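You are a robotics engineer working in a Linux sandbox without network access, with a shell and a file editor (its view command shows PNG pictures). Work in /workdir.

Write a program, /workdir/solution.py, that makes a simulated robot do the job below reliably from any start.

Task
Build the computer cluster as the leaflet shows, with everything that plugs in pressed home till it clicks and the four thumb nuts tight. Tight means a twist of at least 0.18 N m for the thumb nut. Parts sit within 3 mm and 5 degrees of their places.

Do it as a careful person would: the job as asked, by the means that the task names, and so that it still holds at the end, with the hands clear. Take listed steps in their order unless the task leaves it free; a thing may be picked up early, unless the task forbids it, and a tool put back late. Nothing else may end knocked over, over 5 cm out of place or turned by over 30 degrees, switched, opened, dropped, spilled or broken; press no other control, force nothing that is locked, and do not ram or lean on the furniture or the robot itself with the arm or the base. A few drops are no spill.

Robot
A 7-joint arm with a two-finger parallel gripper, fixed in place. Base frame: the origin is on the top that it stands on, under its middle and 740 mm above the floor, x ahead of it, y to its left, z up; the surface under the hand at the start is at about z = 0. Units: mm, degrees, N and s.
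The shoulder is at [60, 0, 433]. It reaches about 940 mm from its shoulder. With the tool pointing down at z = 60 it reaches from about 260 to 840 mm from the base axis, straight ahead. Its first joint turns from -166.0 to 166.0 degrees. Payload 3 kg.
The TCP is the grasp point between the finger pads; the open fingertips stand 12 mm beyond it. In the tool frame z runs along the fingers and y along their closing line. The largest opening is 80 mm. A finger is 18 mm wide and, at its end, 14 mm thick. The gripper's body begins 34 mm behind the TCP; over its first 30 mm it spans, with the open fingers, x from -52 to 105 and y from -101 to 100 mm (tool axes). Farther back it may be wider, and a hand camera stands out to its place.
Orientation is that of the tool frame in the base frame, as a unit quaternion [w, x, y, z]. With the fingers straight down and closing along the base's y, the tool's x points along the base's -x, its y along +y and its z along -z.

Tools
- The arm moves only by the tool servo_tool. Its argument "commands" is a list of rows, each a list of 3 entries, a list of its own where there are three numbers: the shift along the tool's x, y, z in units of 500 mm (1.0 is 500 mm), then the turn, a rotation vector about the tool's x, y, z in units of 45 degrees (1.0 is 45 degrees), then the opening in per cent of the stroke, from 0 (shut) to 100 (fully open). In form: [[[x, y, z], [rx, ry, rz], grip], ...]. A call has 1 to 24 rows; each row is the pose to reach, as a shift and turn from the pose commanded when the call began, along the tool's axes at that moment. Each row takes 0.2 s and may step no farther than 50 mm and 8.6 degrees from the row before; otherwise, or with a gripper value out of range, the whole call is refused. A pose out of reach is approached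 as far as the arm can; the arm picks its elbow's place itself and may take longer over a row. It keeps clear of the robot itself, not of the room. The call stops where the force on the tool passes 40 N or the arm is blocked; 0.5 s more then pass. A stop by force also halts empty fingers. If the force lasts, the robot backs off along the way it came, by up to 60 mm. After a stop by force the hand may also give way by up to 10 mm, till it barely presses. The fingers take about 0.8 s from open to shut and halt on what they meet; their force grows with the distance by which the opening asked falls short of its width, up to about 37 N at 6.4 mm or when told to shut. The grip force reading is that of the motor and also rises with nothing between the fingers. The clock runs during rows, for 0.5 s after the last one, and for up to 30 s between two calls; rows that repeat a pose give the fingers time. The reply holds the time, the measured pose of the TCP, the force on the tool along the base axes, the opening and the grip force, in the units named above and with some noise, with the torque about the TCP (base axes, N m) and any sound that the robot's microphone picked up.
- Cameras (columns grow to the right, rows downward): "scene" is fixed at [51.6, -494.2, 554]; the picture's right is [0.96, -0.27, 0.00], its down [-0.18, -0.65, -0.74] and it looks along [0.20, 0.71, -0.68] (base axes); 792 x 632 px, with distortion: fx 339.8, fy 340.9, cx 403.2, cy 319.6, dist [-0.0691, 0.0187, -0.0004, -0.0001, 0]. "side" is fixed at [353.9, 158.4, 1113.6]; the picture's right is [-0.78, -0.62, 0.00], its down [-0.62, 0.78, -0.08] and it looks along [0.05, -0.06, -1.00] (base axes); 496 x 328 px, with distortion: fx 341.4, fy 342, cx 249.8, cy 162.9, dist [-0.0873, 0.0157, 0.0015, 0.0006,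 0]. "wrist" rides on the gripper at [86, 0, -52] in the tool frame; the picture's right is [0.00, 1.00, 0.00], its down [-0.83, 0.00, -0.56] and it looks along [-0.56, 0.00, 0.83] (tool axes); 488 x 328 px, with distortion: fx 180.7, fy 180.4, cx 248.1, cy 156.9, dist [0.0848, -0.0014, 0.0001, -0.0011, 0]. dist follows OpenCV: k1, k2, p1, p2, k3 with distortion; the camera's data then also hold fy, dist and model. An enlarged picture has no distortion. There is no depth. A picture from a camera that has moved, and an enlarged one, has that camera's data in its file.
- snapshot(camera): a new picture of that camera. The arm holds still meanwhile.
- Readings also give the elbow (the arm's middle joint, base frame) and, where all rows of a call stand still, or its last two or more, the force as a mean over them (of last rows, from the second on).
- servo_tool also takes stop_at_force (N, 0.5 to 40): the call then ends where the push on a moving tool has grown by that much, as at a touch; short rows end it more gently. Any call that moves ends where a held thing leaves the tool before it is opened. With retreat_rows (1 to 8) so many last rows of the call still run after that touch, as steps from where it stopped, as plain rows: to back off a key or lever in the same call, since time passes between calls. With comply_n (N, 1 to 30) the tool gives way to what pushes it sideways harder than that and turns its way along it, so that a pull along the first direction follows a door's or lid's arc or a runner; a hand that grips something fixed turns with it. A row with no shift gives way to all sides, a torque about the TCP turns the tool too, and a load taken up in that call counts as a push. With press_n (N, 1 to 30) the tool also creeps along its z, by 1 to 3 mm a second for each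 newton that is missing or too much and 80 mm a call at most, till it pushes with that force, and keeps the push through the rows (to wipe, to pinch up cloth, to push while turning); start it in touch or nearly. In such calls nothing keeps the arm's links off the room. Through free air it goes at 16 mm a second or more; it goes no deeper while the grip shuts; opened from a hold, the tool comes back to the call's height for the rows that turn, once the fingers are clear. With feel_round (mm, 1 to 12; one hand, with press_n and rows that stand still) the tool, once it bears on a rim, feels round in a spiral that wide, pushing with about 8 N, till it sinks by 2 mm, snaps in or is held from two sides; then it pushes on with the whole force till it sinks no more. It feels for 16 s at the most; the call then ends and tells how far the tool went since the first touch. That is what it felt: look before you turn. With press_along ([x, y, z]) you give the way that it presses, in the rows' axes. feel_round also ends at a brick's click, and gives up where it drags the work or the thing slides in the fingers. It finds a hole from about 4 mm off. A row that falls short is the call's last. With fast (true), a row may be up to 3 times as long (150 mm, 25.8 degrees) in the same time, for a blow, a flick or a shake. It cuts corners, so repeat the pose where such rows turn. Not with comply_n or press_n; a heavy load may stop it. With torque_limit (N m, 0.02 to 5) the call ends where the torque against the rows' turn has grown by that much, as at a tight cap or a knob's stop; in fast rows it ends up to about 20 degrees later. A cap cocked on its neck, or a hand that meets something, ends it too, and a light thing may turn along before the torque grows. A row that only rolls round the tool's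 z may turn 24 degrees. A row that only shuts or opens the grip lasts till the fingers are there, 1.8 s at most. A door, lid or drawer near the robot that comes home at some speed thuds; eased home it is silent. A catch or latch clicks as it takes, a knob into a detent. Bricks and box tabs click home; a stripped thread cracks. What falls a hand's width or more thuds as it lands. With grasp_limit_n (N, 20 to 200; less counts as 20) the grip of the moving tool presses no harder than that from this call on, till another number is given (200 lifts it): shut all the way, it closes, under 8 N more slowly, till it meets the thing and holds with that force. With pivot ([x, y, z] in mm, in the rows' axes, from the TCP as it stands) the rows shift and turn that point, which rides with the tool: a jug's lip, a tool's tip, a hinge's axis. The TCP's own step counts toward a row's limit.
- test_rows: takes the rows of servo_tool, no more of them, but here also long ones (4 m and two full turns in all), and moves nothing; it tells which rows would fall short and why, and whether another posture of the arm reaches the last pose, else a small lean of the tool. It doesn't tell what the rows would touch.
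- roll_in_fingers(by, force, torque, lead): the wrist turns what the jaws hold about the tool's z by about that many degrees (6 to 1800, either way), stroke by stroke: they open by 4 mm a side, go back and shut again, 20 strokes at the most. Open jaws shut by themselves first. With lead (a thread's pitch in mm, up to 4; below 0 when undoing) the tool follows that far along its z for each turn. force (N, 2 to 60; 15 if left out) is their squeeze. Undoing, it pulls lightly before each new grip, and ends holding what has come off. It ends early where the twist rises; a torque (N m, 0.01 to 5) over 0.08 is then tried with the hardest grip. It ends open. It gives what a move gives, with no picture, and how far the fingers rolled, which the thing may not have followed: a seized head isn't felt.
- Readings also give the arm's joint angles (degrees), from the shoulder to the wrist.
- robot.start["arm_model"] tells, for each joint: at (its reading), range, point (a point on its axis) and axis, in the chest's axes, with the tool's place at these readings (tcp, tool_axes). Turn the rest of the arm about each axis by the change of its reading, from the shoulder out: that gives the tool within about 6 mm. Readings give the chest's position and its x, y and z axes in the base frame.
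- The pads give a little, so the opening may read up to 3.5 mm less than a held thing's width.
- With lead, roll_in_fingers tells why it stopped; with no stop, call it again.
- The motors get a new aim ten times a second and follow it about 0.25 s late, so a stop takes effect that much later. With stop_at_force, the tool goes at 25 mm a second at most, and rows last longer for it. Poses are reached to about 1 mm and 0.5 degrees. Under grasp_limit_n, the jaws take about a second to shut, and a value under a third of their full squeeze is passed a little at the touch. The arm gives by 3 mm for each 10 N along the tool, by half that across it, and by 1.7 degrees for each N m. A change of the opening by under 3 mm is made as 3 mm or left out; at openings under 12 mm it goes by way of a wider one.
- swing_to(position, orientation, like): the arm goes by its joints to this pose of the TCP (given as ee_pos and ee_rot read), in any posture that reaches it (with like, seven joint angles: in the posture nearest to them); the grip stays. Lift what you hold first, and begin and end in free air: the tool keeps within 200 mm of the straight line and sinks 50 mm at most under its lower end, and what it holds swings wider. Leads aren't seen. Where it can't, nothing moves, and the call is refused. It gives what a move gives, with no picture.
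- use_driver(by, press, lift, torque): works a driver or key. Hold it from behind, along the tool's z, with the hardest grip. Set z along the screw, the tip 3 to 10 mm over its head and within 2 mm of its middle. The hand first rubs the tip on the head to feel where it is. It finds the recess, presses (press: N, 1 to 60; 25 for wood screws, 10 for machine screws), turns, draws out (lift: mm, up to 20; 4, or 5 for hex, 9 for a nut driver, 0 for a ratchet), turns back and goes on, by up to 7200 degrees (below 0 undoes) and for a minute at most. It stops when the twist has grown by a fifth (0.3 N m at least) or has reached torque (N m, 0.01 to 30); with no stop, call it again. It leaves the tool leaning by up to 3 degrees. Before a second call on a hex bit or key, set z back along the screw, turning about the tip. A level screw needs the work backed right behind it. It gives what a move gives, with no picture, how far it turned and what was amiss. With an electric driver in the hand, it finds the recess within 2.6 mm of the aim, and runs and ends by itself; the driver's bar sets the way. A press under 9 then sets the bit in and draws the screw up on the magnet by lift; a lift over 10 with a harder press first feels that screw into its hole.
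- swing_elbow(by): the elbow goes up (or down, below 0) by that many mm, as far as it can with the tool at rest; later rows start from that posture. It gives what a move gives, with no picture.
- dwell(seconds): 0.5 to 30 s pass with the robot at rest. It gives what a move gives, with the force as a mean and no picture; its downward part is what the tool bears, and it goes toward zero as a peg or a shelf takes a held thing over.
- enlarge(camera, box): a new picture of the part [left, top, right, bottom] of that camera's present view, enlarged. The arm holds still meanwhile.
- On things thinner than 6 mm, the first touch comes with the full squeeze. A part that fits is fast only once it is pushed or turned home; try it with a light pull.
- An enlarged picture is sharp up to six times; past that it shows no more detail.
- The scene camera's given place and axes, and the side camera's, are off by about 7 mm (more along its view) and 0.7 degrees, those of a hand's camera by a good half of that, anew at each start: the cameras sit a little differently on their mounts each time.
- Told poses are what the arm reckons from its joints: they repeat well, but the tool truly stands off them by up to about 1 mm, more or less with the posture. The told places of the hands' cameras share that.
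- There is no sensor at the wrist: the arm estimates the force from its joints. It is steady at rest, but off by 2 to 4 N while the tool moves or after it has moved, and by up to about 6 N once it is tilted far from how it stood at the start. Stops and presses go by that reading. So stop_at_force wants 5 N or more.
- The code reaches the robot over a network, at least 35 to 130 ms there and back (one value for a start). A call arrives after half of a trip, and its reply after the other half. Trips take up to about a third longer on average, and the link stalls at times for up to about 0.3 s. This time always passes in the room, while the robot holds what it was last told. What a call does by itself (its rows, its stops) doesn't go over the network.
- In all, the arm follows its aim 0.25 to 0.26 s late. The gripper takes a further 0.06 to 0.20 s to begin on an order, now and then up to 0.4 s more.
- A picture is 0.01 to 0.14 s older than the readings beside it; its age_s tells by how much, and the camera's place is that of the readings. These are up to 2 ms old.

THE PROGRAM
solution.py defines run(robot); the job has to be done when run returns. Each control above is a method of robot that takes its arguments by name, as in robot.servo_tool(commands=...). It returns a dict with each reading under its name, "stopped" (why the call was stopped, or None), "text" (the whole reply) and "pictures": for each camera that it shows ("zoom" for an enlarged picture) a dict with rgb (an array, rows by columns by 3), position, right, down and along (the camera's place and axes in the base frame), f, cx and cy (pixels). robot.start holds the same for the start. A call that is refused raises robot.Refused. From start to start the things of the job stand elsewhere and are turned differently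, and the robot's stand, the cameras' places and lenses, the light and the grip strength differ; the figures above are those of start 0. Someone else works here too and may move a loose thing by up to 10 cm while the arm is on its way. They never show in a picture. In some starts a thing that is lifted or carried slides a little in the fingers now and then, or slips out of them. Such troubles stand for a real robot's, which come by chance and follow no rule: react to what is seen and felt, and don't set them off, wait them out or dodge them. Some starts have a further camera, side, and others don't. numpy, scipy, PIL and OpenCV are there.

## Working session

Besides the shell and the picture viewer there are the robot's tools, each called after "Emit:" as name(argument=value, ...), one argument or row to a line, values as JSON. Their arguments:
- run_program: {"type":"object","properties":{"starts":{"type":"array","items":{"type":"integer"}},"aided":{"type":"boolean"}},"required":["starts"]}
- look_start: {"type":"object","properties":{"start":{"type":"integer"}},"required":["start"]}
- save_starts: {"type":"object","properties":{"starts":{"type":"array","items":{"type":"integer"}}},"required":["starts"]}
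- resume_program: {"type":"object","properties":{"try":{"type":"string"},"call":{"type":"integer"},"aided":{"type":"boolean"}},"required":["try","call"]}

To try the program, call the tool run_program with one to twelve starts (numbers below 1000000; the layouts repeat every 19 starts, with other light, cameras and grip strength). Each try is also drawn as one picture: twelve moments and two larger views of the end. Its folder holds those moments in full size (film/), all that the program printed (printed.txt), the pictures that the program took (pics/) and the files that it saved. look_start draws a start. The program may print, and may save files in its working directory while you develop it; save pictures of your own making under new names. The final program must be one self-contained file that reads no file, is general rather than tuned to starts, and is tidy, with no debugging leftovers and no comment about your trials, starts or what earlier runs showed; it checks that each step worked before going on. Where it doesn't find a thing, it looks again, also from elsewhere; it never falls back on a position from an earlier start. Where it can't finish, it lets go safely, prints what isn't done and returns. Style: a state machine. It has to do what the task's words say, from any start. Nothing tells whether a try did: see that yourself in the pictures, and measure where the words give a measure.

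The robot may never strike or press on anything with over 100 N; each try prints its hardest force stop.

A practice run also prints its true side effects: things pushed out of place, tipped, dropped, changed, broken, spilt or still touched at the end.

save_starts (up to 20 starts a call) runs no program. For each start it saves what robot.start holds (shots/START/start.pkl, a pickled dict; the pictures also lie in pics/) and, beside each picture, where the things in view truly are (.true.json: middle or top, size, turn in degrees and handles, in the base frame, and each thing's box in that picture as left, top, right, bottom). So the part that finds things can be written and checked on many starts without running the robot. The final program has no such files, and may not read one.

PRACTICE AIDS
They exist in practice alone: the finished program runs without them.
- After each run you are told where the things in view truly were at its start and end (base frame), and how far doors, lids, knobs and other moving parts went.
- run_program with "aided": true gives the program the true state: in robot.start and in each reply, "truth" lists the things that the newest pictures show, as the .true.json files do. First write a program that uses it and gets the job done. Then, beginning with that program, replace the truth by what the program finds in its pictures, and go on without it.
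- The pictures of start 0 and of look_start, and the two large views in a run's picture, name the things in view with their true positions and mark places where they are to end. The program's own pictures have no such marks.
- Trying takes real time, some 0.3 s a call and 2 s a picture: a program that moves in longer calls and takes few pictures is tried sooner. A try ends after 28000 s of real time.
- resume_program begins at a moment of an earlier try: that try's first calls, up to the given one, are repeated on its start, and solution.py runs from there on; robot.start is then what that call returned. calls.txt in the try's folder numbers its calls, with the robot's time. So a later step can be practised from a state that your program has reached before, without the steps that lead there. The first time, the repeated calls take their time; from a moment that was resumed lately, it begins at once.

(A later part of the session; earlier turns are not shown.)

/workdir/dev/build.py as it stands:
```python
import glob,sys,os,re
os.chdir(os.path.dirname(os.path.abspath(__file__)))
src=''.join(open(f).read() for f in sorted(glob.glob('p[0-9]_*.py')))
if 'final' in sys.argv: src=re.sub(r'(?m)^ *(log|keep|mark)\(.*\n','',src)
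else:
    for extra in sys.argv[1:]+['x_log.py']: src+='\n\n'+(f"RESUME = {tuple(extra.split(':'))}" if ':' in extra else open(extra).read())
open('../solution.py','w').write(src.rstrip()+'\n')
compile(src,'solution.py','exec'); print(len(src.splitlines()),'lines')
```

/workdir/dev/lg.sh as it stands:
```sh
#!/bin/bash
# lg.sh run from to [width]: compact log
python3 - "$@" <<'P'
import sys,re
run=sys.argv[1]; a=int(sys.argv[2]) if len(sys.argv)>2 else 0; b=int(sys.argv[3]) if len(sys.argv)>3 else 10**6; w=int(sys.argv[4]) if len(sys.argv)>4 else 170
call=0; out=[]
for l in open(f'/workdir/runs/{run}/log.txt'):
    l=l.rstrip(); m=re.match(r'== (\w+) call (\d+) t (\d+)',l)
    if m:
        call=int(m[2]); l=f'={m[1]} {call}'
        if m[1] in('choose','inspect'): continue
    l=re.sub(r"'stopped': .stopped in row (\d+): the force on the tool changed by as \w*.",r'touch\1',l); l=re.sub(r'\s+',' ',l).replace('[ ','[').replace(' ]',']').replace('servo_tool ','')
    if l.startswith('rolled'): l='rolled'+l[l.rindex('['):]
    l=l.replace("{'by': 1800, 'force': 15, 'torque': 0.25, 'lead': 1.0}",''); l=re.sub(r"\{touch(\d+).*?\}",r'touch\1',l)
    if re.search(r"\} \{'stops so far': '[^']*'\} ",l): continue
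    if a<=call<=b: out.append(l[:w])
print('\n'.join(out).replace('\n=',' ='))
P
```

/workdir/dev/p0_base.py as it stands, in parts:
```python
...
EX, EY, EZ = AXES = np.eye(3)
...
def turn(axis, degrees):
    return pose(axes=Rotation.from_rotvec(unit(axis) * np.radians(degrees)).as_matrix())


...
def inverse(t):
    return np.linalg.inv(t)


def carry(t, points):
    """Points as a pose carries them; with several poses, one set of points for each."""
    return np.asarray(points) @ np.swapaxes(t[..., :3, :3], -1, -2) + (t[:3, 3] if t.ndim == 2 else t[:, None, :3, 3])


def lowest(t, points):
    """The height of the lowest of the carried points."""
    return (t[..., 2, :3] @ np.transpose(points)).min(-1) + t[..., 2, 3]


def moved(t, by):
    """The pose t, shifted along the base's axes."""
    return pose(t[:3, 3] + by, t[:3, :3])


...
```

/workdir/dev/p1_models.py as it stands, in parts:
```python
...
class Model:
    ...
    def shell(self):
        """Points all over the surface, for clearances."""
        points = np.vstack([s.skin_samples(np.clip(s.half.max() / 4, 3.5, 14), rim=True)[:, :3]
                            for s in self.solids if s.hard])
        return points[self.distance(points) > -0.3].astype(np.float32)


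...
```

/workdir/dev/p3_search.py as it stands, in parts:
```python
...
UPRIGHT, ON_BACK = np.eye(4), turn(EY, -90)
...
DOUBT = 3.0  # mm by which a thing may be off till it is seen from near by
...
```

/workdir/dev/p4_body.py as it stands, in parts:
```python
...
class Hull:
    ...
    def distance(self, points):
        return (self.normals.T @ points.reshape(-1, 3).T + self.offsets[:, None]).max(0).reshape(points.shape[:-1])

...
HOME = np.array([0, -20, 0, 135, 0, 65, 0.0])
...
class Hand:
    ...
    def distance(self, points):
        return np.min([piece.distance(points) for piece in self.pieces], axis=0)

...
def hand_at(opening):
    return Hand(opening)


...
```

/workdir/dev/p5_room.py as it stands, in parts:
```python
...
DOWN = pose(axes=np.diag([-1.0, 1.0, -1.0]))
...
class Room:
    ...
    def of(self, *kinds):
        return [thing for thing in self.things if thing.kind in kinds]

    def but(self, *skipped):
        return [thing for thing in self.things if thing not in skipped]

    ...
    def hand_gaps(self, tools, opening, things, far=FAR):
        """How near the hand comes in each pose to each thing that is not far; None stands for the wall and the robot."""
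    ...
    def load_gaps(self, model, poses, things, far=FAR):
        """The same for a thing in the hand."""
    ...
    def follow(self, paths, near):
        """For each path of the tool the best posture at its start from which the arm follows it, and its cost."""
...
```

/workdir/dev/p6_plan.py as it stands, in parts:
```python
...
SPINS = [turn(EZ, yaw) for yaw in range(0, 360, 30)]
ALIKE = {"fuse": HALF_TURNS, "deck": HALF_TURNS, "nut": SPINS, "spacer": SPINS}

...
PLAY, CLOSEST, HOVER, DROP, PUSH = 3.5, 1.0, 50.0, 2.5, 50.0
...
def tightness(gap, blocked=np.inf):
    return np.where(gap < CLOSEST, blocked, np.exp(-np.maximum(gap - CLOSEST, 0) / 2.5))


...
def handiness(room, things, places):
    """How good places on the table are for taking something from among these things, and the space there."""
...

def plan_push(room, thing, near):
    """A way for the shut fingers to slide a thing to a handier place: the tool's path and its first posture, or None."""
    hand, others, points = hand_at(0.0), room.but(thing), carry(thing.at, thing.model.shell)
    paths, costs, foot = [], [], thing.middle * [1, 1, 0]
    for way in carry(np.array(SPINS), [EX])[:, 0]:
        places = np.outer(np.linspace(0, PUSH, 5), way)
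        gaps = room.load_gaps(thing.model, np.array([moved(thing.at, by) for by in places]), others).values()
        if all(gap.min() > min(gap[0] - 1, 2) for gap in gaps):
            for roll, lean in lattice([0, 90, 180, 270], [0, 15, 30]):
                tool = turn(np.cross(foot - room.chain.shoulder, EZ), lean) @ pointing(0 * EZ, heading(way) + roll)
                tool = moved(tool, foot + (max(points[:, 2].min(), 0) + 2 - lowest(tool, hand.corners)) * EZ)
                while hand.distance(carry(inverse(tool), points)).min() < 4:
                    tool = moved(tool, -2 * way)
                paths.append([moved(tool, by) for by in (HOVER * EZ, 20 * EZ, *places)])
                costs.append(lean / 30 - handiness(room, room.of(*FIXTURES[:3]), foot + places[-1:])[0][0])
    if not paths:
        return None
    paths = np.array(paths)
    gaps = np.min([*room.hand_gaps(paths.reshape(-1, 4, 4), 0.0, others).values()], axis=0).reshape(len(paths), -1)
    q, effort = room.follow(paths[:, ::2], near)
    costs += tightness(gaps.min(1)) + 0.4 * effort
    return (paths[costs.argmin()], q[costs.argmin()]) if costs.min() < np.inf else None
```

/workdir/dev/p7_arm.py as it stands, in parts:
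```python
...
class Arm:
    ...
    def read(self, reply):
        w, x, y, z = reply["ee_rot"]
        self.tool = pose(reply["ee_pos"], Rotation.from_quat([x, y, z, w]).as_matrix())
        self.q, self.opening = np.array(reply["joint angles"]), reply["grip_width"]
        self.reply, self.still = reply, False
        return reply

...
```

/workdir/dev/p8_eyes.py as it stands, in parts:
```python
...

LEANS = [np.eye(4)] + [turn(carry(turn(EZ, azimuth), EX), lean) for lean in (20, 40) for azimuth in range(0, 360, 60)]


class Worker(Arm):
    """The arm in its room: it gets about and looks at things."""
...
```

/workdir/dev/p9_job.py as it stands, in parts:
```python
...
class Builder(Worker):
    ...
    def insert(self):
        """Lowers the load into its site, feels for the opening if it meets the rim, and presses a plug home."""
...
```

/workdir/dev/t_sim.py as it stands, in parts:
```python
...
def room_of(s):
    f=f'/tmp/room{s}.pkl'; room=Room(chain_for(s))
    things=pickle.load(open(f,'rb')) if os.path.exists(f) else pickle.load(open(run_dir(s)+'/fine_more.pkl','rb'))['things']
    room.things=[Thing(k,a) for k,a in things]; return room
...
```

```bash
cd /workdir/dev; python3 - <<'E'
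s=open('p6_plan.py').read()
def rep(a,b):
    global s
    assert s.count(a)==1,(a,s.count(a)); s=s.replace(a,b)
old=s[s.index('def plan_push('):]
new='''def plan_push(room, thing, near):
    """A way for the shut fingers to slide a thing to a handier place: the tool's path and its first posture, or None."""
    hand, others, points = hand_at(0.0), room.but(thing), carry(thing.at, thing.model.shell[::3])
    paths, costs, foot = [], [], thing.middle * [1, 1, 0]
    for way in carry(np.array(SPINS), [EX])[:, 0]:
        places = np.outer([0, PUSH / 2, PUSH], way)
        gain = np.diff(handiness(room, room.of("stand", "leaflet", "base"), foot + places[::2])[0])[0]
        gaps = room.load_gaps(thing.model, np.array([moved(thing.at, by) for by in places]), others).values()
        if gain > 0.2 and all(gap.min() > min(gap[0] - 1, 2) for gap in gaps):
            for tool in (lean @ spin @ DOWN for lean in LEANS[:7] for spin in SPINS):
                tool = moved(tool, foot + (max(points[:, 2].min(), 0) + 2 - lowest(tool, hand.corners)) * EZ)
                while hand.distance(carry(inverse(tool), points)).min() < 4:
                    tool = moved(tool, -2 * way)
                paths.append([moved(tool, by) for by in (HOVER * EZ, 20 * EZ, *places)])
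                costs.append(-gain - 10 * tool[2, 2])
    if paths:
        paths = np.array(paths)
        gaps = np.min([*room.hand_gaps(paths.reshape(-1, 4, 4), 0.0, others, 12).values()], axis=0)
        costs += tightness(gaps.reshape(len(paths), -1).min(1) - DOUBT / 2)
        rows = np.argsort(costs)[:60]
        q, effort = room.follow(paths[rows, ::2], near)
        best = np.argmin(costs[rows] + 0.4 * effort)
        return (paths[rows[best]], q[best]) if costs[rows[best]] + effort[best] < np.inf else None
    return None


'''
rep(old,new)
rep('ALIKE = {','LEANS = [UPRIGHT] + [turn(spin[:3, 0], lean) for lean in (20, 40) for spin in SPINS[::2]]\nALIKE = {')
open('p6_plan.py','w').write(s)
s=open('p8_eyes.py').read()
rep('LEANS = [np.eye(4)] + [turn(carry(turn(EZ, azimuth), EX), lean) for lean in (20, 40) for azimuth in range(0, 360, 60)]\n\n\n','')
open('p8_eyes.py','w').write(s)
E
cat > /tmp/t6.py <<'E'
import sys; sys.path.insert(0,'/workdir/dev')
from t_sim import *
for s,k in ((4,'purple'),(12,'fuse')):
    room=room_of(s); t,=room.of(k); room.things=[x for x in room.things if x.kind!='yellow']
    t0=time.time(); r=plan_push(room,t,HOME); print(r and ((r[0][-1]-r[0][2])[:3,3].round(),r[0][0][:3,2].round(2)),time.time()-t0)
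E
python3 /tmp/t6.py; python3 build.py
```

```text
(array([ 0., 50.,  0.]), array([ 0.3 ,  0.17, -0.94])) 2.679872751235962
(array([-25., -43.,   0.]), array([ 0.  ,  0.34, -0.94])) 0.5292966365814209
2225 lines
```

Emit:
run_program(
  starts=[4,9,12,1,14,11],
)

```text
start 4: the program ran to its end; ended at 4437 s after 4216 calls; force stops 12, the hardest at 40 N; side effects: none; picture: runs/021_start4/film.png
truly, at the start (base frame, mm): carrier board middle [249.0, 664.0, 6.0], turned -87.0 degrees; spacer tube middle [481.0, 121.0, 30.0], turned -179.0 degrees; spacer tube middle [492.0, 208.0, 30.0], turned 84.0 degrees; spacer tube middle [292.0, -174.0, 30.0], turned -13.0 degrees; spacer tube middle [415.0, 159.0, 34.0], turned 108.0 degrees; fan deck middle [235.0, 84.0, 12.0], turned -106.0 degrees; red computer card middle [367.0, 765.0, 8.0], turned -159.0 degrees; plug-in drive middle [474.0, 579.0, 11.0], turned -30.0 degrees; yellow computer card middle [489.0, 677.0, 15.0], turned 146.0 degrees; plug-in drive middle [282.0, 606.0, 16.0], turned 93.0 degrees; blue computer card middle [483.0, 507.0, 8.0], turned -5.0 degrees; plug-in drive middle [171.0, 352.0, 5.0], turned 16.0 degrees; purple computer card middle [531.0, 674.0, 8.0], turned 146.0 degrees; plug-in drive middle [440.0, 416.0, 5.0], turned -30.0 degrees; power module middle [561.0, 66.0, 10.0], turned -2.0 degrees; plug-in fuse middle [350.0, -132.0, 3.0], turned -131.0 degrees
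truly, at the end (base frame, mm): carrier board middle [279.0, 355.0, 58.0], turned -89.0 degrees; spacer tube middle [601.0, -26.0, 30.0], turned -50.0 degrees; spacer tube middle [176.0, 524.0, 30.0], turned 109.0 degrees; spacer tube middle [500.0, -175.0, 30.0], turned -113.0 degrees; spacer tube middle [551.0, -149.0, 30.0], turned 146.0 degrees; fan deck middle [233.0, 54.0, 12.0], turned -105.0 degrees; red computer card middle [126.0, 674.0, 8.0], turned -150.0 degrees; plug-in drive middle [504.0, 594.0, 8.0], turned 8.0 degrees; yellow computer card middle [226.0, 676.0, 8.0], turned -30.0 degrees; plug-in drive middle [76.0, 525.0, 5.0], turned 30.0 degrees; blue computer card middle [300.0, 600.0, 8.0], turned -30.0 degrees; plug-in drive middle [99.0, 400.0, 5.0], turned 180.0 degrees; purple computer card middle [532.0, 673.0, 8.0], turned 146.0 degrees; plug-in drive middle [450.0, 450.0, 5.0], turned -31.0 degrees; power module middle [601.0, 49.0, 10.0], turned 119.0 degrees; plug-in fuse middle [397.0, -179.0, 3.0], turned 61.0 degrees
Not done: 1 x board not built in; 1 x red not built in; 1 x yellow not built in; 1 x blue not built in; 1 x purple not built in; 4 x drive not built in; 1 x fuse not built in; 1 x power not built in; 4 x spacer not built in; 1 x deck not built in; 4 x nut not built in

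start 9: the program ran to its end; ended at 2855 s after 2866 calls; force stops 1, the hardest at 40 N; side effects: none; picture: runs/021_start9/film.png
truly, at the start (base frame, mm): carrier board middle [224.0, 361.0, 6.0], turned -100.0 degrees; spacer tube middle [302.0, -303.0, 30.0], turned 158.0 degrees; spacer tube middle [385.0, -160.0, 34.0], turned 104.0 degrees; spacer tube middle [352.0, -434.0, 30.0], turned 179.0 degrees; spacer tube middle [443.0, -233.0, 34.0], turned -34.0 degrees; fan deck middle [169.0, -254.0, 12.0], turned -111.0 degrees; red computer card middle [525.0, 308.0, 8.0], turned 47.0 degrees; plug-in drive middle [152.0, 373.0, 6.0], turned 170.0 degrees; yellow computer card middle [503.0, 457.0, 8.0], turned -160.0 degrees; plug-in drive middle [432.0, 84.0, 5.0], turned 140.0 degrees; blue computer card middle [437.0, 139.0, 8.0], turned -100.0 degrees; plug-in drive middle [286.0, 241.0, 5.0], turned 148.0 degrees; purple computer card middle [412.0, 459.0, 8.0], turned 141.0 degrees; plug-in drive middle [386.0, 198.0, 5.0], turned 10.0 degrees; power module middle [573.0, -308.0, 10.0], turned -26.0 degrees; plug-in fuse middle [291.0, -408.0, 3.0], turned -160.0 degrees
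truly, at the end (base frame, mm): carrier board middle [284.0, 49.0, 22.0], turned -90.0 degrees; spacer tube middle [449.0, -501.0, 30.0], turned -156.0 degrees; spacer tube middle [101.0, 500.0, 30.0], turned -49.0 degrees; spacer tube middle [549.0, -501.0, 30.0], turned -173.0 degrees; spacer tube middle [225.0, 473.0, 30.0], turned -24.0 degrees; fan deck middle [199.0, -400.0, 12.0], turned -180.0 degrees; red computer card middle [306.0, 117.0, 45.0], turned -90.0 degrees; plug-in drive middle [248.0, 121.0, 43.0], turned -90.0 degrees; yellow computer card middle [306.0, 77.0, 45.0], turned -90.0 degrees; plug-in drive middle [248.0, 41.0, 43.0], turned -90.0 degrees; blue computer card middle [306.0, 37.0, 45.0], turned -90.0 degrees; plug-in drive middle [48.0, 524.0, 5.0], turned -73.0 degrees; purple computer card middle [306.0, -3.0, 45.0], turned -90.0 degrees; plug-in drive middle [248.0, 81.0, 43.0], turned -90.0 degrees; power module middle [576.0, -276.0, 10.0], turned 58.0 degrees; plug-in fuse middle [297.0, -525.0, 3.0], turned -150.0 degrees
Not done: 1 x drive not built in; 1 x fuse not built in; 1 x power not built in; 4 x spacer not built in; 1 x deck not built in; 4 x nut not built in

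start 12: the program ran to its end; ended at 3565 s after 3274 calls; force stops 6, the hardest at 40 N; side effects: none; picture: runs/021_start12/film.png
truly, at the start (base frame, mm): carrier board middle [135.0, 343.0, 6.0], turned -8.0 degrees; spacer tube middle [355.0, -183.0, 34.0], turned -26.0 degrees; spacer tube middle [399.0, -21.0, 30.0], turned 137.0 degrees; spacer tube middle [434.0, -132.0, 34.0], turned -115.0 degrees; spacer tube middle [347.0, -387.0, 30.0], turned -45.0 degrees; fan deck middle [188.0, -249.0, 12.0], turned -62.0 degrees; red computer card middle [392.0, 125.0, 8.0], turned -43.0 degrees; plug-in drive middle [276.0, 320.0, 5.0], turned -70.0 degrees; yellow computer card middle [316.0, 210.0, 8.0], turned 46.0 degrees; plug-in drive middle [458.0, 244.0, 7.0], turned -77.0 degrees; blue computer card middle [281.0, 414.0, 8.0], turned 174.0 degrees; plug-in drive middle [247.0, 232.0, 5.0], turned -89.0 degrees; purple computer card middle [463.0, 136.0, 8.0], turned 65.0 degrees; plug-in drive middle [452.0, -24.0, 5.0], turned -133.0 degrees; power module middle [539.0, -276.0, 10.0], turned -59.0 degrees; plug-in fuse middle [609.0, -210.0, 3.0], turned -16.0 degrees
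truly, at the end (base frame, mm): carrier board middle [266.0, 40.0, 22.0], turned -83.0 degrees; spacer tube middle [174.0, 501.0, 30.0], turned -167.0 degrees; spacer tube middle [199.0, 401.0, 30.0], turned -35.0 degrees; spacer tube middle [74.0, 425.0, 30.0], turned -159.0 degrees; spacer tube middle [375.0, -474.0, 30.0], turned 102.0 degrees; fan deck middle [201.0, -374.0, 12.0], turned 180.0 degrees; red computer card middle [283.0, 94.0, 41.0], turned -83.0 degrees; plug-in drive middle [216.0, 123.0, 33.0], turned 86.0 degrees; yellow computer card middle [286.0, 67.0, 47.0], turned -83.0 degrees; plug-in drive middle [326.0, 196.0, 5.0], turned -45.0 degrees; blue computer card middle [290.0, 31.0, 45.0], turned -83.0 degrees; plug-in drive middle [290.0, 150.0, 33.0], turned 33.0 degrees; purple computer card middle [295.0, -9.0, 45.0], turned -83.0 degrees; plug-in drive middle [232.0, 70.0, 43.0], turned -92.0 degrees; power module middle [576.0, -274.0, 10.0], turned 59.0 degrees; plug-in fuse middle [49.0, 602.0, 3.0], turned -151.0 degrees
Not done: 2 x drive not built in; 1 x fuse not built in; 1 x power not built in; 4 x spacer not built in; 1 x deck not built in; 4 x nut not built in

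start 1: the program ran to its end; ended at 2598 s after 2185 calls; force stops 0; side effects: none; picture: runs/021_start1/film.png
truly, at the start (base frame, mm): carrier board middle [126.0, 445.0, 6.0], turned -168.0 degrees; spacer tube middle [183.0, 184.0, 30.0], turned 27.0 degrees; spacer tube middle [472.0, 13.0, 30.0], turned 153.0 degrees; spacer tube middle [203.0, -278.0, 30.0], turned 114.0 degrees; spacer tube middle [386.0, 143.0, 30.0], turned 87.0 degrees; fan deck middle [248.0, -114.0, 12.0], turned -90.0 degrees; red computer card middle [279.0, 297.0, 11.0], turned 105.0 degrees; plug-in drive middle [405.0, 192.0, 5.0], turned -146.0 degrees; yellow computer card middle [375.0, 545.0, 8.0], turned 77.0 degrees; plug-in drive middle [592.0, 412.0, 5.0], turned 23.0 degrees; blue computer card middle [382.0, 90.0, 8.0], turned 174.0 degrees; plug-in drive middle [450.0, 71.0, 5.0], turned -37.0 degrees; purple computer card middle [468.0, 273.0, 8.0], turned 134.0 degrees; plug-in drive middle [187.0, 583.0, 5.0], turned 146.0 degrees; power module middle [471.0, -60.0, 10.0], turned -172.0 degrees; plug-in fuse middle [372.0, 2.0, 3.0], turned -136.0 degrees
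truly, at the end (base frame, mm): carrier board middle [279.0, 165.0, 22.0], turned -81.0 degrees; spacer tube middle [183.0, 184.0, 30.0], turned 27.0 degrees; spacer tube middle [472.0, 13.0, 30.0], turned 153.0 degrees; spacer tube middle [203.0, -278.0, 30.0], turned 114.0 degrees; spacer tube middle [386.0, 143.0, 30.0], turned 87.0 degrees; fan deck middle [248.0, -114.0, 12.0], turned -90.0 degrees; red computer card middle [425.0, 466.0, 25.0], turned 88.0 degrees; plug-in drive middle [405.0, 192.0, 5.0], turned -146.0 degrees; yellow computer card middle [296.0, 196.0, 45.0], turned -81.0 degrees; plug-in drive middle [592.0, 412.0, 5.0], turned 23.0 degrees; blue computer card middle [302.0, 156.0, 45.0], turned -81.0 degrees; plug-in drive middle [450.0, 71.0, 5.0], turned -37.0 degrees; purple computer card middle [409.0, 380.0, 22.0], turned -158.0 degrees; plug-in drive middle [187.0, 583.0, 5.0], turned 146.0 degrees; power module middle [471.0, -60.0, 10.0], turned -172.0 degrees; thumb nut middle [354.0, -379.0, 8.0], turned -73.0 degrees
Not done: 1 x red not built in; 1 x purple not built in; 4 x drive not built in; 1 x fuse not built in; 1 x power not built in; 4 x spacer not built in; 1 x deck not built in; 4 x nut not built in

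start 14: the program ran to its end; ended at 4490 s after 6035 calls; force stops 13, the hardest at 63 N; side effects: cl pegs tipped; cl pegs on the floor; cl fuse on the floor; cl spacer on the floor; cl spacer on the floor; cluster leaflet is still touched; picture: runs/021_start14/film.png
truly, at the start (base frame, mm): carrier board middle [86.0, 293.0, 6.0], turned -165.0 degrees; spacer tube middle [439.0, -265.0, 34.0], turned 178.0 degrees; spacer tube middle [495.0, -227.0, 7.0], turned 89.0 degrees; spacer tube middle [361.0, -292.0, 34.0], turned 116.0 degrees; spacer tube middle [564.0, -236.0, 30.0], turned 0.0 degrees; fan deck middle [175.0, -261.0, 12.0], turned -79.0 degrees; red computer card middle [413.0, 125.0, 8.0], turned 72.0 degrees; plug-in drive middle [431.0, 202.0, 5.0], turned -161.0 degrees; yellow computer card middle [519.0, 322.0, 8.0], turned 1.0 degrees; plug-in drive middle [297.0, 286.0, 5.0], turned 105.0 degrees; blue computer card middle [438.0, 4.0, 8.0], turned 154.0 degrees; plug-in drive middle [365.0, 509.0, 5.0], turned 93.0 degrees; purple computer card middle [509.0, 392.0, 8.0], turned 9.0 degrees; plug-in drive middle [249.0, 445.0, 5.0], turned -95.0 degrees; power module middle [397.0, -128.0, 14.0], turned 25.0 degrees; plug-in fuse middle [311.0, -404.0, 3.0], turned -144.0 degrees
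truly, at the end (base frame, mm): carrier board middle [238.0, 65.0, 48.0], turned -117.0 degrees; spacer tube middle [681.0, -515.0, 7.0], turned -98.0 degrees; spacer tube middle [439.0, -777.0, -733.0], turned 82.0 degrees; spacer tube middle [394.0, -986.0, -733.0], turned 119.0 degrees; spacer tube middle [650.0, -250.0, 7.0], turned 92.0 degrees; fan deck middle [100.0, -301.0, 12.0], turned -85.0 degrees; red computer card middle [393.0, 154.0, 8.0], turned 104.0 degrees; plug-in drive middle [225.0, 350.0, 5.0], turned -60.0 degrees; yellow computer card middle [519.0, 322.0, 8.0], turned 1.0 degrees; plug-in drive middle [297.0, 286.0, 5.0], turned 105.0 degrees; blue computer card middle [200.0, 575.0, 8.0], turned -30.0 degrees; plug-in drive middle [375.0, 600.0, 5.0], turned 150.0 degrees; purple computer card middle [526.0, 599.0, 8.0], turned 180.0 degrees; plug-in drive middle [300.0, 524.0, 5.0], turned 120.0 degrees; power module middle [124.0, 400.0, 10.0], turned 179.0 degrees; thumb nut middle [99.0, 500.0, 8.0], turned -22.0 degrees
Not done: 1 x board not built in; 1 x red not built in; 1 x yellow not built in; 1 x blue not built in; 1 x purple not built in; 4 x drive not built in; 1 x fuse not built in; 1 x power not built in; 4 x spacer not built in; 1 x deck not built in; 4 x nut not built in

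start 11: the program ran to its end; ended at 4625 s after 4203 calls; force stops 3, the hardest at 40 N; side effects: none; picture: runs/021_start11/film.png
truly, at the start (base frame, mm): carrier board middle [208.0, 531.0, 6.0], turned -91.0 degrees; spacer tube middle [435.0, 344.0, 30.0], turned 52.0 degrees; spacer tube middle [185.0, 314.0, 30.0], turned -36.0 degrees; spacer tube middle [345.0, -227.0, 30.0], turned -54.0 degrees; spacer tube middle [448.0, 16.0, 34.0], turned -80.0 degrees; fan deck middle [229.0, -35.0, 12.0], turned -94.0 degrees; red computer card middle [369.0, 647.0, 8.0], turned 93.0 degrees; plug-in drive middle [224.0, 577.0, 17.0], turned -105.0 degrees; yellow computer card middle [420.0, 286.0, 8.0], turned -164.0 degrees; plug-in drive middle [406.0, 744.0, 5.0], turned -26.0 degrees; blue computer card middle [493.0, 589.0, 8.0], turned 172.0 degrees; plug-in drive middle [330.0, 528.0, 8.0], turned -180.0 degrees; purple computer card middle [336.0, 745.0, 8.0], turned 156.0 degrees; plug-in drive middle [197.0, 435.0, 14.0], turned 85.0 degrees; power module middle [448.0, 174.0, 10.0], turned 172.0 degrees; plug-in fuse middle [395.0, 200.0, 3.0], turned 120.0 degrees
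truly, at the end (base frame, mm): carrier board middle [212.0, 147.0, 22.0], turned -98.0 degrees; spacer tube middle [225.0, 675.0, 30.0], turned -113.0 degrees; spacer tube middle [75.0, 699.0, 30.0], turned 36.0 degrees; spacer tube middle [449.0, -276.0, 30.0], turned 70.0 degrees; spacer tube middle [425.0, 199.0, 30.0], turned 157.0 degrees; fan deck middle [187.0, -68.0, 12.0], turned -98.0 degrees; red computer card middle [244.0, 242.0, 25.0], turned -98.0 degrees; plug-in drive middle [186.0, 224.0, 43.0], turned 82.0 degrees; yellow computer card middle [238.0, 172.0, 45.0], turned -98.0 degrees; plug-in drive middle [432.0, -104.0, 16.0], turned 90.0 degrees; blue computer card middle [232.0, 132.0, 45.0], turned -98.0 degrees; plug-in drive middle [175.0, 145.0, 43.0], turned -98.0 degrees; purple computer card middle [222.0, 107.0, 35.0], turned -98.0 degrees; plug-in drive middle [181.0, 184.0, 43.0], turned 82.0 degrees; power module middle [426.0, 324.0, 10.0], turned -61.0 degrees; plug-in fuse middle [49.0, 404.0, 3.0], turned -90.0 degrees
Not done: 1 x drive not built in; 1 x fuse not built in; 1 x power not built in; 4 x spacer not built in; 1 x deck not built in; 4 x nut not built in
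```

```bash
cd /workdir/dev; for s in 4 9 12 1 14 11; do echo "--- $s"; grep -E "^== |FAULT" /workdir/runs/021_start$s/log.txt | awk '/^==/{c=$4; next}{print c, $0}' | sed 's/FAULT //' | cut -c1-60 | head -12 | tr '\n' ';'; echo; grep "^== " /workdir/runs/021_start$s/log.txt | tail -1; done
```

```text
--- 4
184 the board is not in the fingers;235 the board is not in the fingers;306 the board is not where it was;346 the board did not go in;367 the board did not go in;388 the board did not go in;409 the board did not go in;498 the board did not go in;519 the board is not in the fingers;1556 the nut is not in the fingers;1712 the fingers met something;1808 the fingers met something;
== uncover call 4216 t 4437 wall 6390 cpu 1274 451MB
--- 9
497 the fingers did not close on the yellow;742 the drive is not in the fingers;
== uncover call 2861 t 2855 wall 4174 cpu 627 429MB
--- 12
576 the drive did not go in;603 the drive did not go in;688 the drive is not in the fingers;858 the drive did not go in;904 the drive is not in the fingers;987 the drive is not in the fingers;1115 the drive did not go in;1716 the arm did not get through;
== uncover call 3266 t 3565 wall 5159 cpu 699 421MB
--- 1
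538 the purple is not in the fingers;
== choose call 2183 t 2598 wall 3510 cpu 673 413MB
--- 14
165 the board did not go in;172 the arm did not get through;1272 the fingers met something;1365 the nut is not where it was;1739 the fingers met something;1852 the nut is not in the fingers;2115 the fingers met something;2225 the fingers met something;2343 the fingers met something;2436 the fingers met something;2548 the fingers met something;2666 the fingers met something;
== choose call 6031 t 4490 wall 6682 cpu 674 402MB
--- 11
143 the arm did not get through;338 the arm did not get through;600 the board is not where it was;743 the yellow did not go in;766 the yellow did not go in;789 the yellow did not go in;812 the yellow did not go in;835 the yellow did not go in;1044 the fingers did not close on the blue;2483 the fingers met something;2706 the spacer is not where it was;3856 the fingers met something;
== uncover call 4198 t 4624 wall 6422 cpu 831 443MB
```

```bash
cd /workdir/dev; ./lg.sh 021_start4 0 520 130 | grep -v "^hunt" | head -70
```

```text
=rise 0 =find_leaflet 1
calib [-4.01 0.71 -0.69 -0.15 -0.03 0.1] 0.0713031167928658 [0.82 0.84 0.81 0.83 0.82 0.82 0.83 0.85]
leaflet [523.33 378.33 1.65] -89.28383864842216 0.5004571704972242
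leaflet [523.23 378.37 1.93] -89.29066177760593 0.5016960841143203
[1] close board [248.15 664.16 5.41] 0.72 moved [0.36 0.04] up [0. -0. 1. -0.39]
[2] close drive [281.36 606.11 16.05] 0.71 moved [0.99 3.36] up [0.99 -0.01 0.12 14.19] =pick 135
PICK drive 2.0 w29 tcp[11 0 15] -> table -7° [278. 592. 14.] 0° [62. 517. 5.]
[3] glance drive 0.45 [-0.27 -0.48 0.19] [-0.26 0.1 0.02]
at grip [-0.89 0.28 0.06 -0.04 0.27 -0.28]
[4] load drive [0.54 0.52 0.25] [-0.22 0.39 0.8 -0.5 0.09 0.14] 29.0 =bring 147
[5] load drive [0.53 0.5 1.54] [0.07 0.35 0.25 -0.53 0.84 0.24] 29.0 =put_down 150
 ! 152 {'stop_at_force': 6} touch5 [-0.3, -1.2, 0.2] =release 152
opened [-0.25 -0.06 -0.55] [-0.3, -1.2, -1.1]
[6] close board [247.56 664.08 5.43] 0.77 moved [0.6 0.17] up [0. -0. 1. -0.37]
[7] close base [282.58 350.31 44.86] 0.62 moved [0.44 0.1] up [0. 0. 1. -0.39] =pick 172
PICK board 2.7 w13 tcp[8 4 16] -> goal 0° [248. 664. -0.] 0° [283. 350. 16.]
[8] glance board 0.86 [-0.37 0.1 0.26] [-0.01 -0.03 -0.]
at grip [-0.08 -0.23 -0.65 0.09 -0.01 -0.02]
[9] load board [0.79 0.79 0.04] [-0.16 0.17 0.38 -0.11 -0.11 -0.02] 12.8 =bring 184
 ! 186 swing_to {} {'stopped': 'the held thing left the tool; the commanded pose is now the '} [-0.6, 0.8, -0.7]
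FAULT the board is not in the fingers =recover 186 =search_near 187
[10] close board [290.09 501.41 19.05] 0.73 moved [0.66 0.47] up [-0.03 0.07 1. 13.26] =pick 223
PICK board 3.9 w13 tcp[-32 8 18] -> goal 4° [290. 501. 13.] 0° [283. 350. 16.]
[11] glance board 0.86 [-0.09 -0.24 0.22] [-0. -0.06 0.03]
at grip [-0.63 -0.07 -0.53 0.01 0.13 -0.11]
[12] load board [0.78 0.79 0.19] [0.65 0.24 0.25 -0.02 0.44 0.09] 12.6 =bring 235
 ! 237 swing_to {} {'stopped': 'the held thing left the tool; the commanded pose is now the '} [-1.5, -0.2, -0.2]
FAULT the board is not in the fingers =recover 237 =search_near 239
[13] close board [285.81 485.16 18.13] 0.78 moved [1.19 0.46] up [-0.02 0.02 1. 12.33] =pick 276
PICK board 6.4 w13 tcp[8 15 19] -> table -9° [286. 485. 12.] -10° [200. 725. 0.]
[14] glance board 0.84 [-0.15 -0.15 -0.12] [-0. 0.02 -0.02]
at grip [0.07 -0.67 0.17 -0.47 0.24 0.01]
[15] load board [0.8 0.8 0.12] [0.45 0.25 0.56 0.26 -0.06 -0.12] 12.6 =bring 288
[16] load board [0.76 0.76 0.1] [0.84 0.25 0.48 0.46 -0.37 0.29] 12.6 =put_down 293 =release 295
opened [-0.17 0.66 -0.46] [-1.3, -1.1, -1.7]
[17] close board [200.15 725.77 5.73] 0.8 moved [0.5 0.15] up [-0. -0. 1. -0.07] =pick 306
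PICK board 2.3 w13 tcp[8 4 17] -> goal 5° [200. 726. -0.] 5° [283. 350. 16.]
[18] glance board 0.29 [-0.63 -1.33 -0.07] [0.01 0.08 0.2]
FAULT the board is not where it was =recover 310
[19] close board [168.15 768.55 5.52] 0.74 moved [53.42 0.11] up [-0. 0. 1. -0.28] =pick 319
PICK board 3.6 w13 tcp[-32 4 16] -> goal 0° [168. 769. -0.] 0° [283. 350. 16.]
[20] glance board 0.85 [0.32 0. 0.36] [0.01 -0.03 -0.04]
at grip [0.08 0.25 -0.09 0.09 0.35 0.24]
[21] load board [0.78 0.78 0.07] [-0.31 -0.26 -0.57 -0.01 0.08 -0.31] 12.8 =bring 331 =align 334
[22] load board [0.78 0.78 0.18] [1.51 0.24 0.3 -0.18 0.06 -0.13] 12.8
[23] glance base 0.13 [0.56 0.31 -0.02] [0. 0. 0.12]
[24] load board [0.78 0.78 0.13] [0.95 0.14 0.19 -0.1 0.07 -0.18] 12.8
[25] glance base 0.09 [-0.25 -0.02 -0.01] [0. -0. -0.27] =insert 346
 ! 350 {'stop_at_force': 6} touch3 [0.0, -0.7, -1.1]
 standoff [-0.57 -0.8 73.85 -0.06 0.22 0.17] [0.0, -0.7, -1.1]
 ! 351 {'press_n': 10, 'feel_round': 3, 'press_along': [-0.006001933978726219, 0.0019939780662412655, 0.999980000219995]} {'the to
felt 1, -0.0001, 1.0]]
 standoff [-0.2 3. 72.76 0.17 0.33 1.32] [-0.4, 0.6, 3.3]
FAULT the board did not go in =recover 352
[26] load board [0.5 0.63 5.62] [0.76 0.33 0.99 -0.98 -1.65 -0.05] 12.8 SLID =replan 354
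REPLAN board 1.2 w13 tcp[-32 5 17] -> goal 2° [283. 350. 16.] =bring 354 =align 355
[27] load board [0.78 0.77 0.04] [0.75 0. -0.55 -0.47 -0.4 -0.11] 12.8
[28] glance base 0.13 [1.09 -0.52 -0.] [0. -0. -0.36]
[29] load board [0.76 0.76 0.09] [0.6 -0.19 -1.02 -0.43 -0.36 -0.16] 12.8
[30] glance base 0.12 [0.93 -0.28 -0.02] [-0. -0. -0.26] =insert 367
 ! 371 {'stop_at_force': 6} touch2 [-0.2, -0.2, -0.1]
 standoff [0.38 -0.62 74.05 -0.28 0.39 0.08] [-0.2, -0.2, -0.1]
 ! 372 {'press_n': 10, 'feel_round': 3, 'press_along': [-0.04596906282072152, 0.023983858862985142, 0.9986549052487647]} {'the too
felt 1, -0.0001, 1.0]]
 standoff [2.18 -0.83 73.41 0.3 0.71 -0.95] [3.0, -1.0, 5.8]
FAULT the board did not go in =recover 373
[31] load board [0.78 0.78 0.11] [0.55 -0.17 -1. -0.71 -0.62 -0.07] 12.8 =replan 375
REPLAN board 1.1 w13 tcp[-32 6 17] -> goal 3° [283. 350. 16.] =bring 375 =align 376
[32] load board [0.76 0.77 0.14] [0.93 -0.38 -0.56 -0.61 -0.54 -0.11] 12.8
[33] glance base 0.11 [0.84 -0.14 0.06] [0.01 -0. -0.33]
```

```bash
cd /workdir/dev; ./lg.sh 021_start9 130 1100 110 | grep -v -E "^hunt|^at grip|^felt|^opened|press_along|close (drive|red|blue|yellow|purple)" | sed -E 's/\] \[[-0-9. ]*\]$/]/; s/^\[([0-9]+)\] load ([a-z]+) (\[[^]]*\]) (\[[^]]*\])/\1 L \3/' | tr '\n' '|' | sed 's/|PICK/\nPICK/g' | cut -c1-700
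```

```text
PICK drive 4.0 w29 tcp[12 0 36] -> table 20° [272. 250. 5.] 20° [37. 517. 5.]|[4] glance drive 0.61 [0.58 0.1 0.11]|5 L [0.61 0.55 0.85] 28.8 =bring 159|6 L [0.57 0.57 0.37] 28.8 =put_down 163 =release 165|[7] close board [224.09 362.53 5.53] 0.74 moved [0.15 0.08] up [-0. -0. 1. -0.27]
PICK drive 3.3 w29 tcp[12 0 1] -> table -4° [143. 362. 5.] 0° [42. 387. 5.]|[9] glance drive 0.52 [0.05 -0.12 0.21]|10 L [0.43 0.42 0.62] 28.8 =bring 194|11 L [0.53 0.42 0.75] 28.8 =put_down 197 =release 199|[12] close board [223.97 362.32 5.39] 0.76 moved [0.27 0.2] up [-0. 0. 1. -0.41]|[13] close base [282.99 51.3 44.5] 0.65 moved [0.95 0.3] up [-0. -0. 1. -0.75] =pick 219
PICK board 3.2 w13 tcp[8 4 16] -> goal 0° [224. 362. -0.] 0° [283. 51. 15.]|[14] glance board 0.83 [0.96 -0.37 0.45]|15 L [0.8 0.8 0.08] 12.7 =bring 231 =align 234|16 L [0.81 0.81 0.06] 12.7|[17] glance base 0.65 [0.86 -0.1 0.43]|18 L [0.79 0.8 0.06] 12.7|[19] glance base 0.66 [0.12 -0.32 0.14] [-0.03 0.01 -0.04] =insert 246| ! 250 {'stop_at_force': 6} touch24 [0.4, 0.0, -0.3]| standoff [-0.08 0.19 0.45 0.2 -0.04 -0.15] [0.4, 0.0, -0.3]| standoff [-0.08 0.19 0.45 0.2 -0.04 -0.15] [0.4, 0.0, -0.3] =release 250|[21] close card tray [402.94 326.33 7.65] 0.82 moved [0.7 0.24] up [-0. 0. 1. -0.1] =pick 268
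PICK blue 6.1 w44 tcp[19 0 30] -> holder -35° [440. 157. 4.] 55° [429. 398. 16.]|[22] glance blue 0.64 [-0.15 -0.56 -0.5]|23 L [0.85 0.76 1.92] 43.1 =bring 281 =align 284|24 L [0.54 0.7 4.92] 43.1 SLID =replan 289|REPLAN blue 3.9 w44 tcp[20 0 33] -> holder 56° [429. 398. 16.] =bring 289 =align 290|25 L [0.68 0.6 3.16] 43.1|[26] glance card tray 0.77 [-0.3 -0.47 -0.1]|27 L [0.75 0.58 3.22] 43.1|[28] glance card tray 0.79 [-0.04 -0.21 0.03] [0. -0.01 0.06] =insert 302| ! 306 {'stop_at_force': 6} touch4 [-0.6, 0.6, 1.3]| standoff [-0.03 -0.39 5.6 -0.02 0.37 0.26] [-0.6, 0.6, 1.3]|29 L [0.69 0.62 2.86] 43.1| standoff [-1.1 0.16 -1.15 -0.13 0.89 0.11] [0.0, 1.2, 1.1] =release 309|[30] glance blue
PICK blue 2.6 w16 tcp[4 -4 28] -> goal 2° [429. 398. 14.] -0° [306. 44. 27.]|[32] glance blue 0.62 [-0.03 0.17 -0.03]|33 L [0.41 0.51 18.89] 14.9 =bring 335| REFUSED 336 swing_to {'position': [302.444, 39.419, 111.717], 'orientation': [-0.001, 0.006, 1.0, 0.002], 'li =align 338|34 L [0.42 0.4 6.08] 14.6|[35] glance board 0.56 [-0.06 -0.03 0.11]|36 L [0.41 0.47 3.33] 14.6 SLID =replan 349|REPLAN blue 2.5 w16 tcp[5 -2 27] -> goal 3° [305. 44. 27.] =bring 349 =align 350|37 L [0.46 0.48 0.15] 14.6|[38] glance board 0.58 [-0.01 -0.4 0.04]|39 L [0.43 0.43 2.92] 14.6|[40] glance board 0.54 [-0.07 0.12 0.] [0.03 0. -0.02] =insert 362| ! 366 {'stop_at_force': 6} touch4 [0.2, -0.1, 1.6]| standoff [-0.
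PICK red 6.5 w44 tcp[17 0 34] -> holder 45° [513. 297. 4.] -45° [429. 398. 16.]|[42] glance red 0.76 [0.02 0.24 0.24]|43 L [0.78 0.79 0.13] 43.1 =bring 393 =align 395|44 L [0.74 0.74 0.06] 43.1|[45] glance card tray 0.79 [-0.07 -0.21 -0.01]|46 L [0.68 0.67 0.12] 43.1|[47] glance card tray 0.79 [0.11 0.32 0.34] [0.06 0.03 -0.01] =insert 407| standoff [-0.36 0.13 0.09 0.15 0.13 -0.01] [2.0, 0.9, -0.1]|48 L [0.7 0.7 0.07] 43.1| standoff [-0.22 0.16 0.41 0.05 -0.29 -0.] [2.0, 1.0, 0.0] =release 413|[49] glance red 0.71 [-0.29 -0.01 -0.12] [0.05 -0.65 -0.34] =pick 417
PICK red 1.1 w16 tcp[4 0 28] -> goal 1° [429. 398. 14.] -0° [306. 123. 27.]|[50] glance red 0.63 [-0.36 -0.18 -0.19]|51 L [0.76 0.59 9.69] 14.9 =bring 430 =align 434|52 L [0.67 0.46 21.35] 14.6|[53] glance board 0.6 [-0.42 -0.34 0.02]|54 L [0.73 0.58 13.5] 14.6|[55] glance board 0.67 [0.02 0.02 -0.05] [-0.04 0.03 -0.04] =insert 446| ! 450 {'stop_at_force': 6} touch4 [1.2, 0.5, 0.1]| standoff [-0.04 -0.39 4.81 0.14 0.39 0.27] [1.2, 0.5, 0.1]| standoff [-0.04 -0.39 4.81 0.14 0.39 0.27] [1.2, 0.5, 0.1]| standoff [0.02 0.58 -0.43 -0.32 0.05 0.15] [1.3, 0.7, 27.6] =release 451
PICK yellow 6.3 w44 tcp[17 0 29] -> holder -25° [519. 465. 3.] 65° [429. 254. 16.]|[57] glance yellow 0.67 [0.2 0.03 0.2]|58 L [0.64 0.64 0.13] 43.1 =bring 473 =align 475|59 L [0.76 0.61 2.11] 43.1|[60] glance card tray 0.78 [0.43 0.68 -0.06]|61 L [0.47 0.56 3.73] 43.1 SLID =replan 486 =put_down 486| ! 488 {'stop_at_force': 6} touch3 [0.8, 0.6, -0.1] =release 488
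PICK yellow 1.6 w16 tcp[4 -4 35] -> goal -1° [429. 254. 14.] 0° [305. 83. 27.]|[63] glance yellow 0.73 [0.65 -0.19 -0.2]|FAULT the fingers did not close on the yellow =recover 506 =search_near 507
PICK purple 5.2 w44 tcp[17 0 22] -> holder -25° [426. 450. 4.] 65° [429. 398. 17.]|[66] glance purple 0.66 [0.02 0.18 -0.08]|67 L [0.63 0.63 0.11] 43.1 =bring 560 =align 563|68 L [0.44 0.51 5.14] 43.1 SLID =replan 568 =put_down 568| ! 570 {'stop_at_force': 6} touch3 [1.0, 1.3, 2.5] =release 570
PICK purple 1.3 w16 tcp[4 0 32] -> goal -0° [430. 398. 13.] 0° [304. 3. 27.]|[70] glance purple 0.72 [1.34 -0.19 -0.03]|71 L [0.64 0.59 7.64] 14.6 =bring 590| REFUSED 591 swing_to {'position': [304.982, -1.59, 115.448], 'orientation': [-0.006, 1.0, -0.003, -0.009], 'l =align 593|72 L [0.55 0.54 11.08] 14.6|[73] glance board 0.57 [1.44 -0.88 0.19]|74 L [0.53 0.57 9.65] 14.6|[75] glance board 0.62 [0.4 0.41 -0.15] [-0.03 -0.02 -0.18] =insert 605| ! 609 {'stop_at_force': 6} touch5 [2.2, 0.9, 1.4]| standoff [-0.3 -0.6 5.67 0.1 0.11 -0.1] [2.2, 0.9, 1.4]| standoff [-0.3 -0.6 5.67 0.1 0.11 -0.1] [2.2, 0.9, 1.4]| standoff [-0.01 -1.03 -0.71 0.1 0.34 0.13] [-2.7, 2.7, 24.4] =release 610
PICK yellow 2.0 w16 tcp[4 10 35] -> goal 0° [431. 253. 14.] 0° [307. 83. 27.]|[76] glance yellow 0.75 [0.87 -0.01 -0.08]|77 L [0.67 0.59 24.07] 12.1 =bring 626| REFUSED 627 swing_to {'position': [306.627, 78.255, 137.07], 'orientation': [-0.0, 1.0, -0.003, 0.001], 'like =align 630|78 L [0.46 0.51 25.57] 12.1|[79] glance board 0.58 [-0.3 -0.43 -0.2]|80 L [0.55 0.53 16.52] 12.1|[81] glance board 0.69 [-0.02 0.04 0.19] [0. -0.01 0.04] =insert 642| ! 646 {'stop_at_force': 6} touch4 [0.8, -0.8, -0.8]| standoff [0.97 -0.22 4.75 -0.08 0.01 -0.18] [0.8, -0.8, -0.8]| standoff [0.97 -0.22 4.75 -0.08 0.01 -0.18] [0.8, -0.8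, -0.8]| standoff [0.57 -0.02 -0.01 0.26 0.01 -0.18] [-2.4, -3.0, 25.6] =release 
PICK drive 6.2 w29 tcp[13 0 19] -> holder -30° [43. 387. 5.] 60° [365. 398. 16.]|[83] glance drive 0.67 [0.5 -0.04 0.05]|84 L [0.4 0.47 1.89] 29.1 SLID =replan 668|REPLAN drive 4.5 w29 tcp[11 0 17] -> holder 61° [365. 398. 16.] =bring 668 =align 671|85 L [0.76 0.53 13.53] 29.1|[86] glance card tray 0.85 [0.01 -0.67 -0.19]|87 L [0.85 0.75 15.36] 29.1|[88] glance card tray 0.77 [0.2 0.02 -0.08] [-0. 0.02 -0.24] =insert 683| ! 687 {'stop_at_force': 6} touch3 [2.2, 1.2, 2.6]| standoff [-1.03 0.49 0.71 0.03 0.42 0.11] [2.2, 1.2, 2.6]|89 L [0.86 0.81 15.57] 29.1| standoff [-0.94 0.77 0.55 -0.11 0.17 0.09] [2.4, 0.9, 1.7] =release 689|[90] glance drive 0.46 [-0.1 -1.8 0.34]|[91] close in site drive
PICK drive 1.7 w10 tcp[0 7 28] -> goal 5° [365. 395. 14.] 5° [249. 122. 27.]|[92] glance drive 0.77 [0.18 -0.26 -0.15]|93 L [0.86 0.59 15.36] 9.6 =bring 712| REFUSED 714 swing_to {'position': [386.433, 222.138, 113.68], 'orientation': [-0.031, 0.004, 0.998, 0.049], ' =align 718|94 L [0.89 0.34 19.58] 9.6|[95] glance board 0.57 [-0.58 1.56 0.02]|96 L [0.89 0.4 24.] 9.6|[97] glance board 0.64 [-0.59 -0.28 -0.05] [-0.01 -0.02 0.13] =insert 728| ! 732 {'stop_at_force': 6} touch4 [1.9, -1.0, 1.1]| standoff [0.29 0.46 4.76 0.15 0.13 -0.15] [1.9, -1.0, 1.1]| standoff [0.29 0.46 4.76 0.15 0.13 -0.15] [1.9, -1.0, 1.1]| standoff [0.14 0.25 -0.25 0.15 0.02 -0.15] [-2.8, 1.8, 23.9] =release 733
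PICK drive 5.6 w29 tcp[11 0 19] -> holder -30° [38. 518. 5.] 60° [365. 398. 16.]|[99] glance drive 0.71 [0.14 0.34 -0.]| ! 752 {} {'stopped': 'stopped in row 5: the held thing left the tool; the commande'} [0.9, 0.5, -0.2]|FAULT the drive is not in the fingers =recover 752 =search_near 753
PICK drive 7.4 w29 tcp[14 0 18] -> holder -25° [372. 197. 5.] 65° [365. 398. 16.]|[104] glance drive 0.64 [0.5 -0.15 0.07]|105 L [0.63 0.61 0.14] 29.1 =bring 932 =align 936|106 L [0.64 0.63 2.03] 29.1|[107] glance card tray 0.63 [-4.5 -3.21 -0.06]|108 L [0.69 0.65 2.01] 29.1|[109] glance card tray 0.6 [0.38 0.32 0.25] [0.02 -0.02 -0.08] =insert 948| ! 952 {'stop_at_force': 6} touch3 [1.6, -0.2, 0.0]| standoff [0.5 0.08 4.18 -0.29 -0.13 0.39] [1.6, -0.2, 0.0]|110 L [0.46 0.61 3.64] 29.1 SLID| standoff [-1.37 -1.65 -4.42 0.23 5.13 -0.64] [0.4, 0.4, 1.2] =release 955|[111] glance drive 0.52 [0.43 -0.22 -0.01] [0.03 -0.18 -0.48] =pick 959
PICK drive 1.7 w10 tcp[0 0 32] -> goal -5° [361. 395. 14.] -5° [247. 84. 27.]|[112] glance drive 0.82 [1.15 -1.31 -0.17]|113 L [0.65 0.64 10.06] 9.3 =bring 972| REFUSED 973 swing_to {'position': [344.955, 119.724, 214.958], 'orientation': [-0.066, 0.988, 0.002, 0.137],  =align 976|114 L [0.77 0.8 0.83] 9.3|[115] glance board 0.74 [0.18 -0.25 0.34]|116 L [0.82 0.79 0.46] 9.3|[117] glance board 0.72 [0.04 -0.1 0.18] [0. -0.04 0.16] =insert 988| ! 992 {'stop_at_force': 6} touch4 [0.7, 0.0, -0.2]| standoff [-0.59 -0.47 4.44 0.19 -0.15 -0.24] [0.7, 0.0, -0.2]| standoff [-0.59 -0.47 4.44 0.19 -0.15 -0.24] [0.7, 0.0, -0.2]| standoff [0.51 -0.4 -0.55 -0.04 0.2 -0.14] [-1.4, 0.5, -0.6] =release 993
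PICK drive 8.7 w29 tcp[12 0 15] -> table 0° [421. 95. 5.] 0° [210. 475. 5.]|[119] glance drive 0.59 [0.25 -0.26 0.14]|120 L [0.69 0.7 0.06] 28.8 =bring 1015|121 L [0.66 0.66 0.04] 28.8 =put_down 1019| ! 1021 {'stop_at_force': 6} touch5 [0.3, 0.2, 1.5] =release 1021
PICK drive 7.1 w29 tcp[11 0 27] -> holder 50° [209. 475. 5.] -40° [361. 251. 16.]|[123] glance drive 0.67 [0.35 -0.02 -0.02]|124 L [0.75 0.76 0.25] 29.1 =bring 1042 =align 1044|125 L [0.84 0.84 0.1] 29.1|[126] glance card tray 0.74 [4.9 -1.32 0.06]|127 L [0.82 0.82 0.24] 29.1|[128] glance card tray 0.75 [-0.14 -0.16 0.] [0.02 -0.06 0.05] =insert 1056| standoff [0.19 0.42 -0.05 0.01 -0.03 0.22] [1.6, -2.2, 1.1]|129 L [0.82 0.82 0.19] 29.1| standoff [1.01 -0.05 -0.21 -0.15 -0.81 0.27] [1.5, -1.9, 0.9] =release 1062|[130] glance drive 0.63 [-0.05 1.63 0.29] [0.13 0.56 -0.02] =pick 1066
PICK drive 2.2 w10 tcp[0 0 35] -> goal 1° [366. 251. 14.] 0° [248. 43. 28.]|[131] glance drive 0.85 [0.13 -0.52 -0.09]|132 L [0.84 0.52 25.9] 9.3 =bring 1079 =align 1083|133 L [0.77 0.55 8.43] 9.3|[134] glance board 0.68 [0.99 -0.81 -0.18]|135 L [0.84 0.78 1.35] 9.3|[136] glance board 0.73 [-0.03 -0.36 -0.15] [-0.03 0.03 0.2] =insert 1095| ! 1099 {'stop_at_force': 6} touch4 [2.0, 0.6, -0.2]| standoff [0.03 0.33 5.3 -0.16 0.1 0.24] [2.0, 0.6, -0.2]| standoff [0.43 -1.37 -0.6 -0.97 0.1 0.24] [-0.4, 0.8, 0.0] =release 1100|
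```

```bash
cd /workdir/dev; cat t_k.py; python3 t_k.py 021_start9 23 24 25 59 61 67 68 33 34
```

```text
from devlib import *
run=sys.argv[1]; ims=[]
for n in sys.argv[2:]:
    raw=n.endswith('r'); n=int(n.rstrip('r'))
    vs,fitted,room=kept(run,n)
    for v in vs:
        im=draw(v,[] if raw else [(MODELS[k],at) for k,at in fitted],s=1.3); cv2.putText(im,str(n),(5,20),0,.7,(0,255,255),2); ims.append(cv2.resize(im,(634,426)))
while len(ims)%2: ims.append(ims[0]*0)
cv2.imwrite('/workdir/pics/k.png',np.vstack([np.hstack(ims[i:i+2]) for i in range(0,len(ims),2)]))
```

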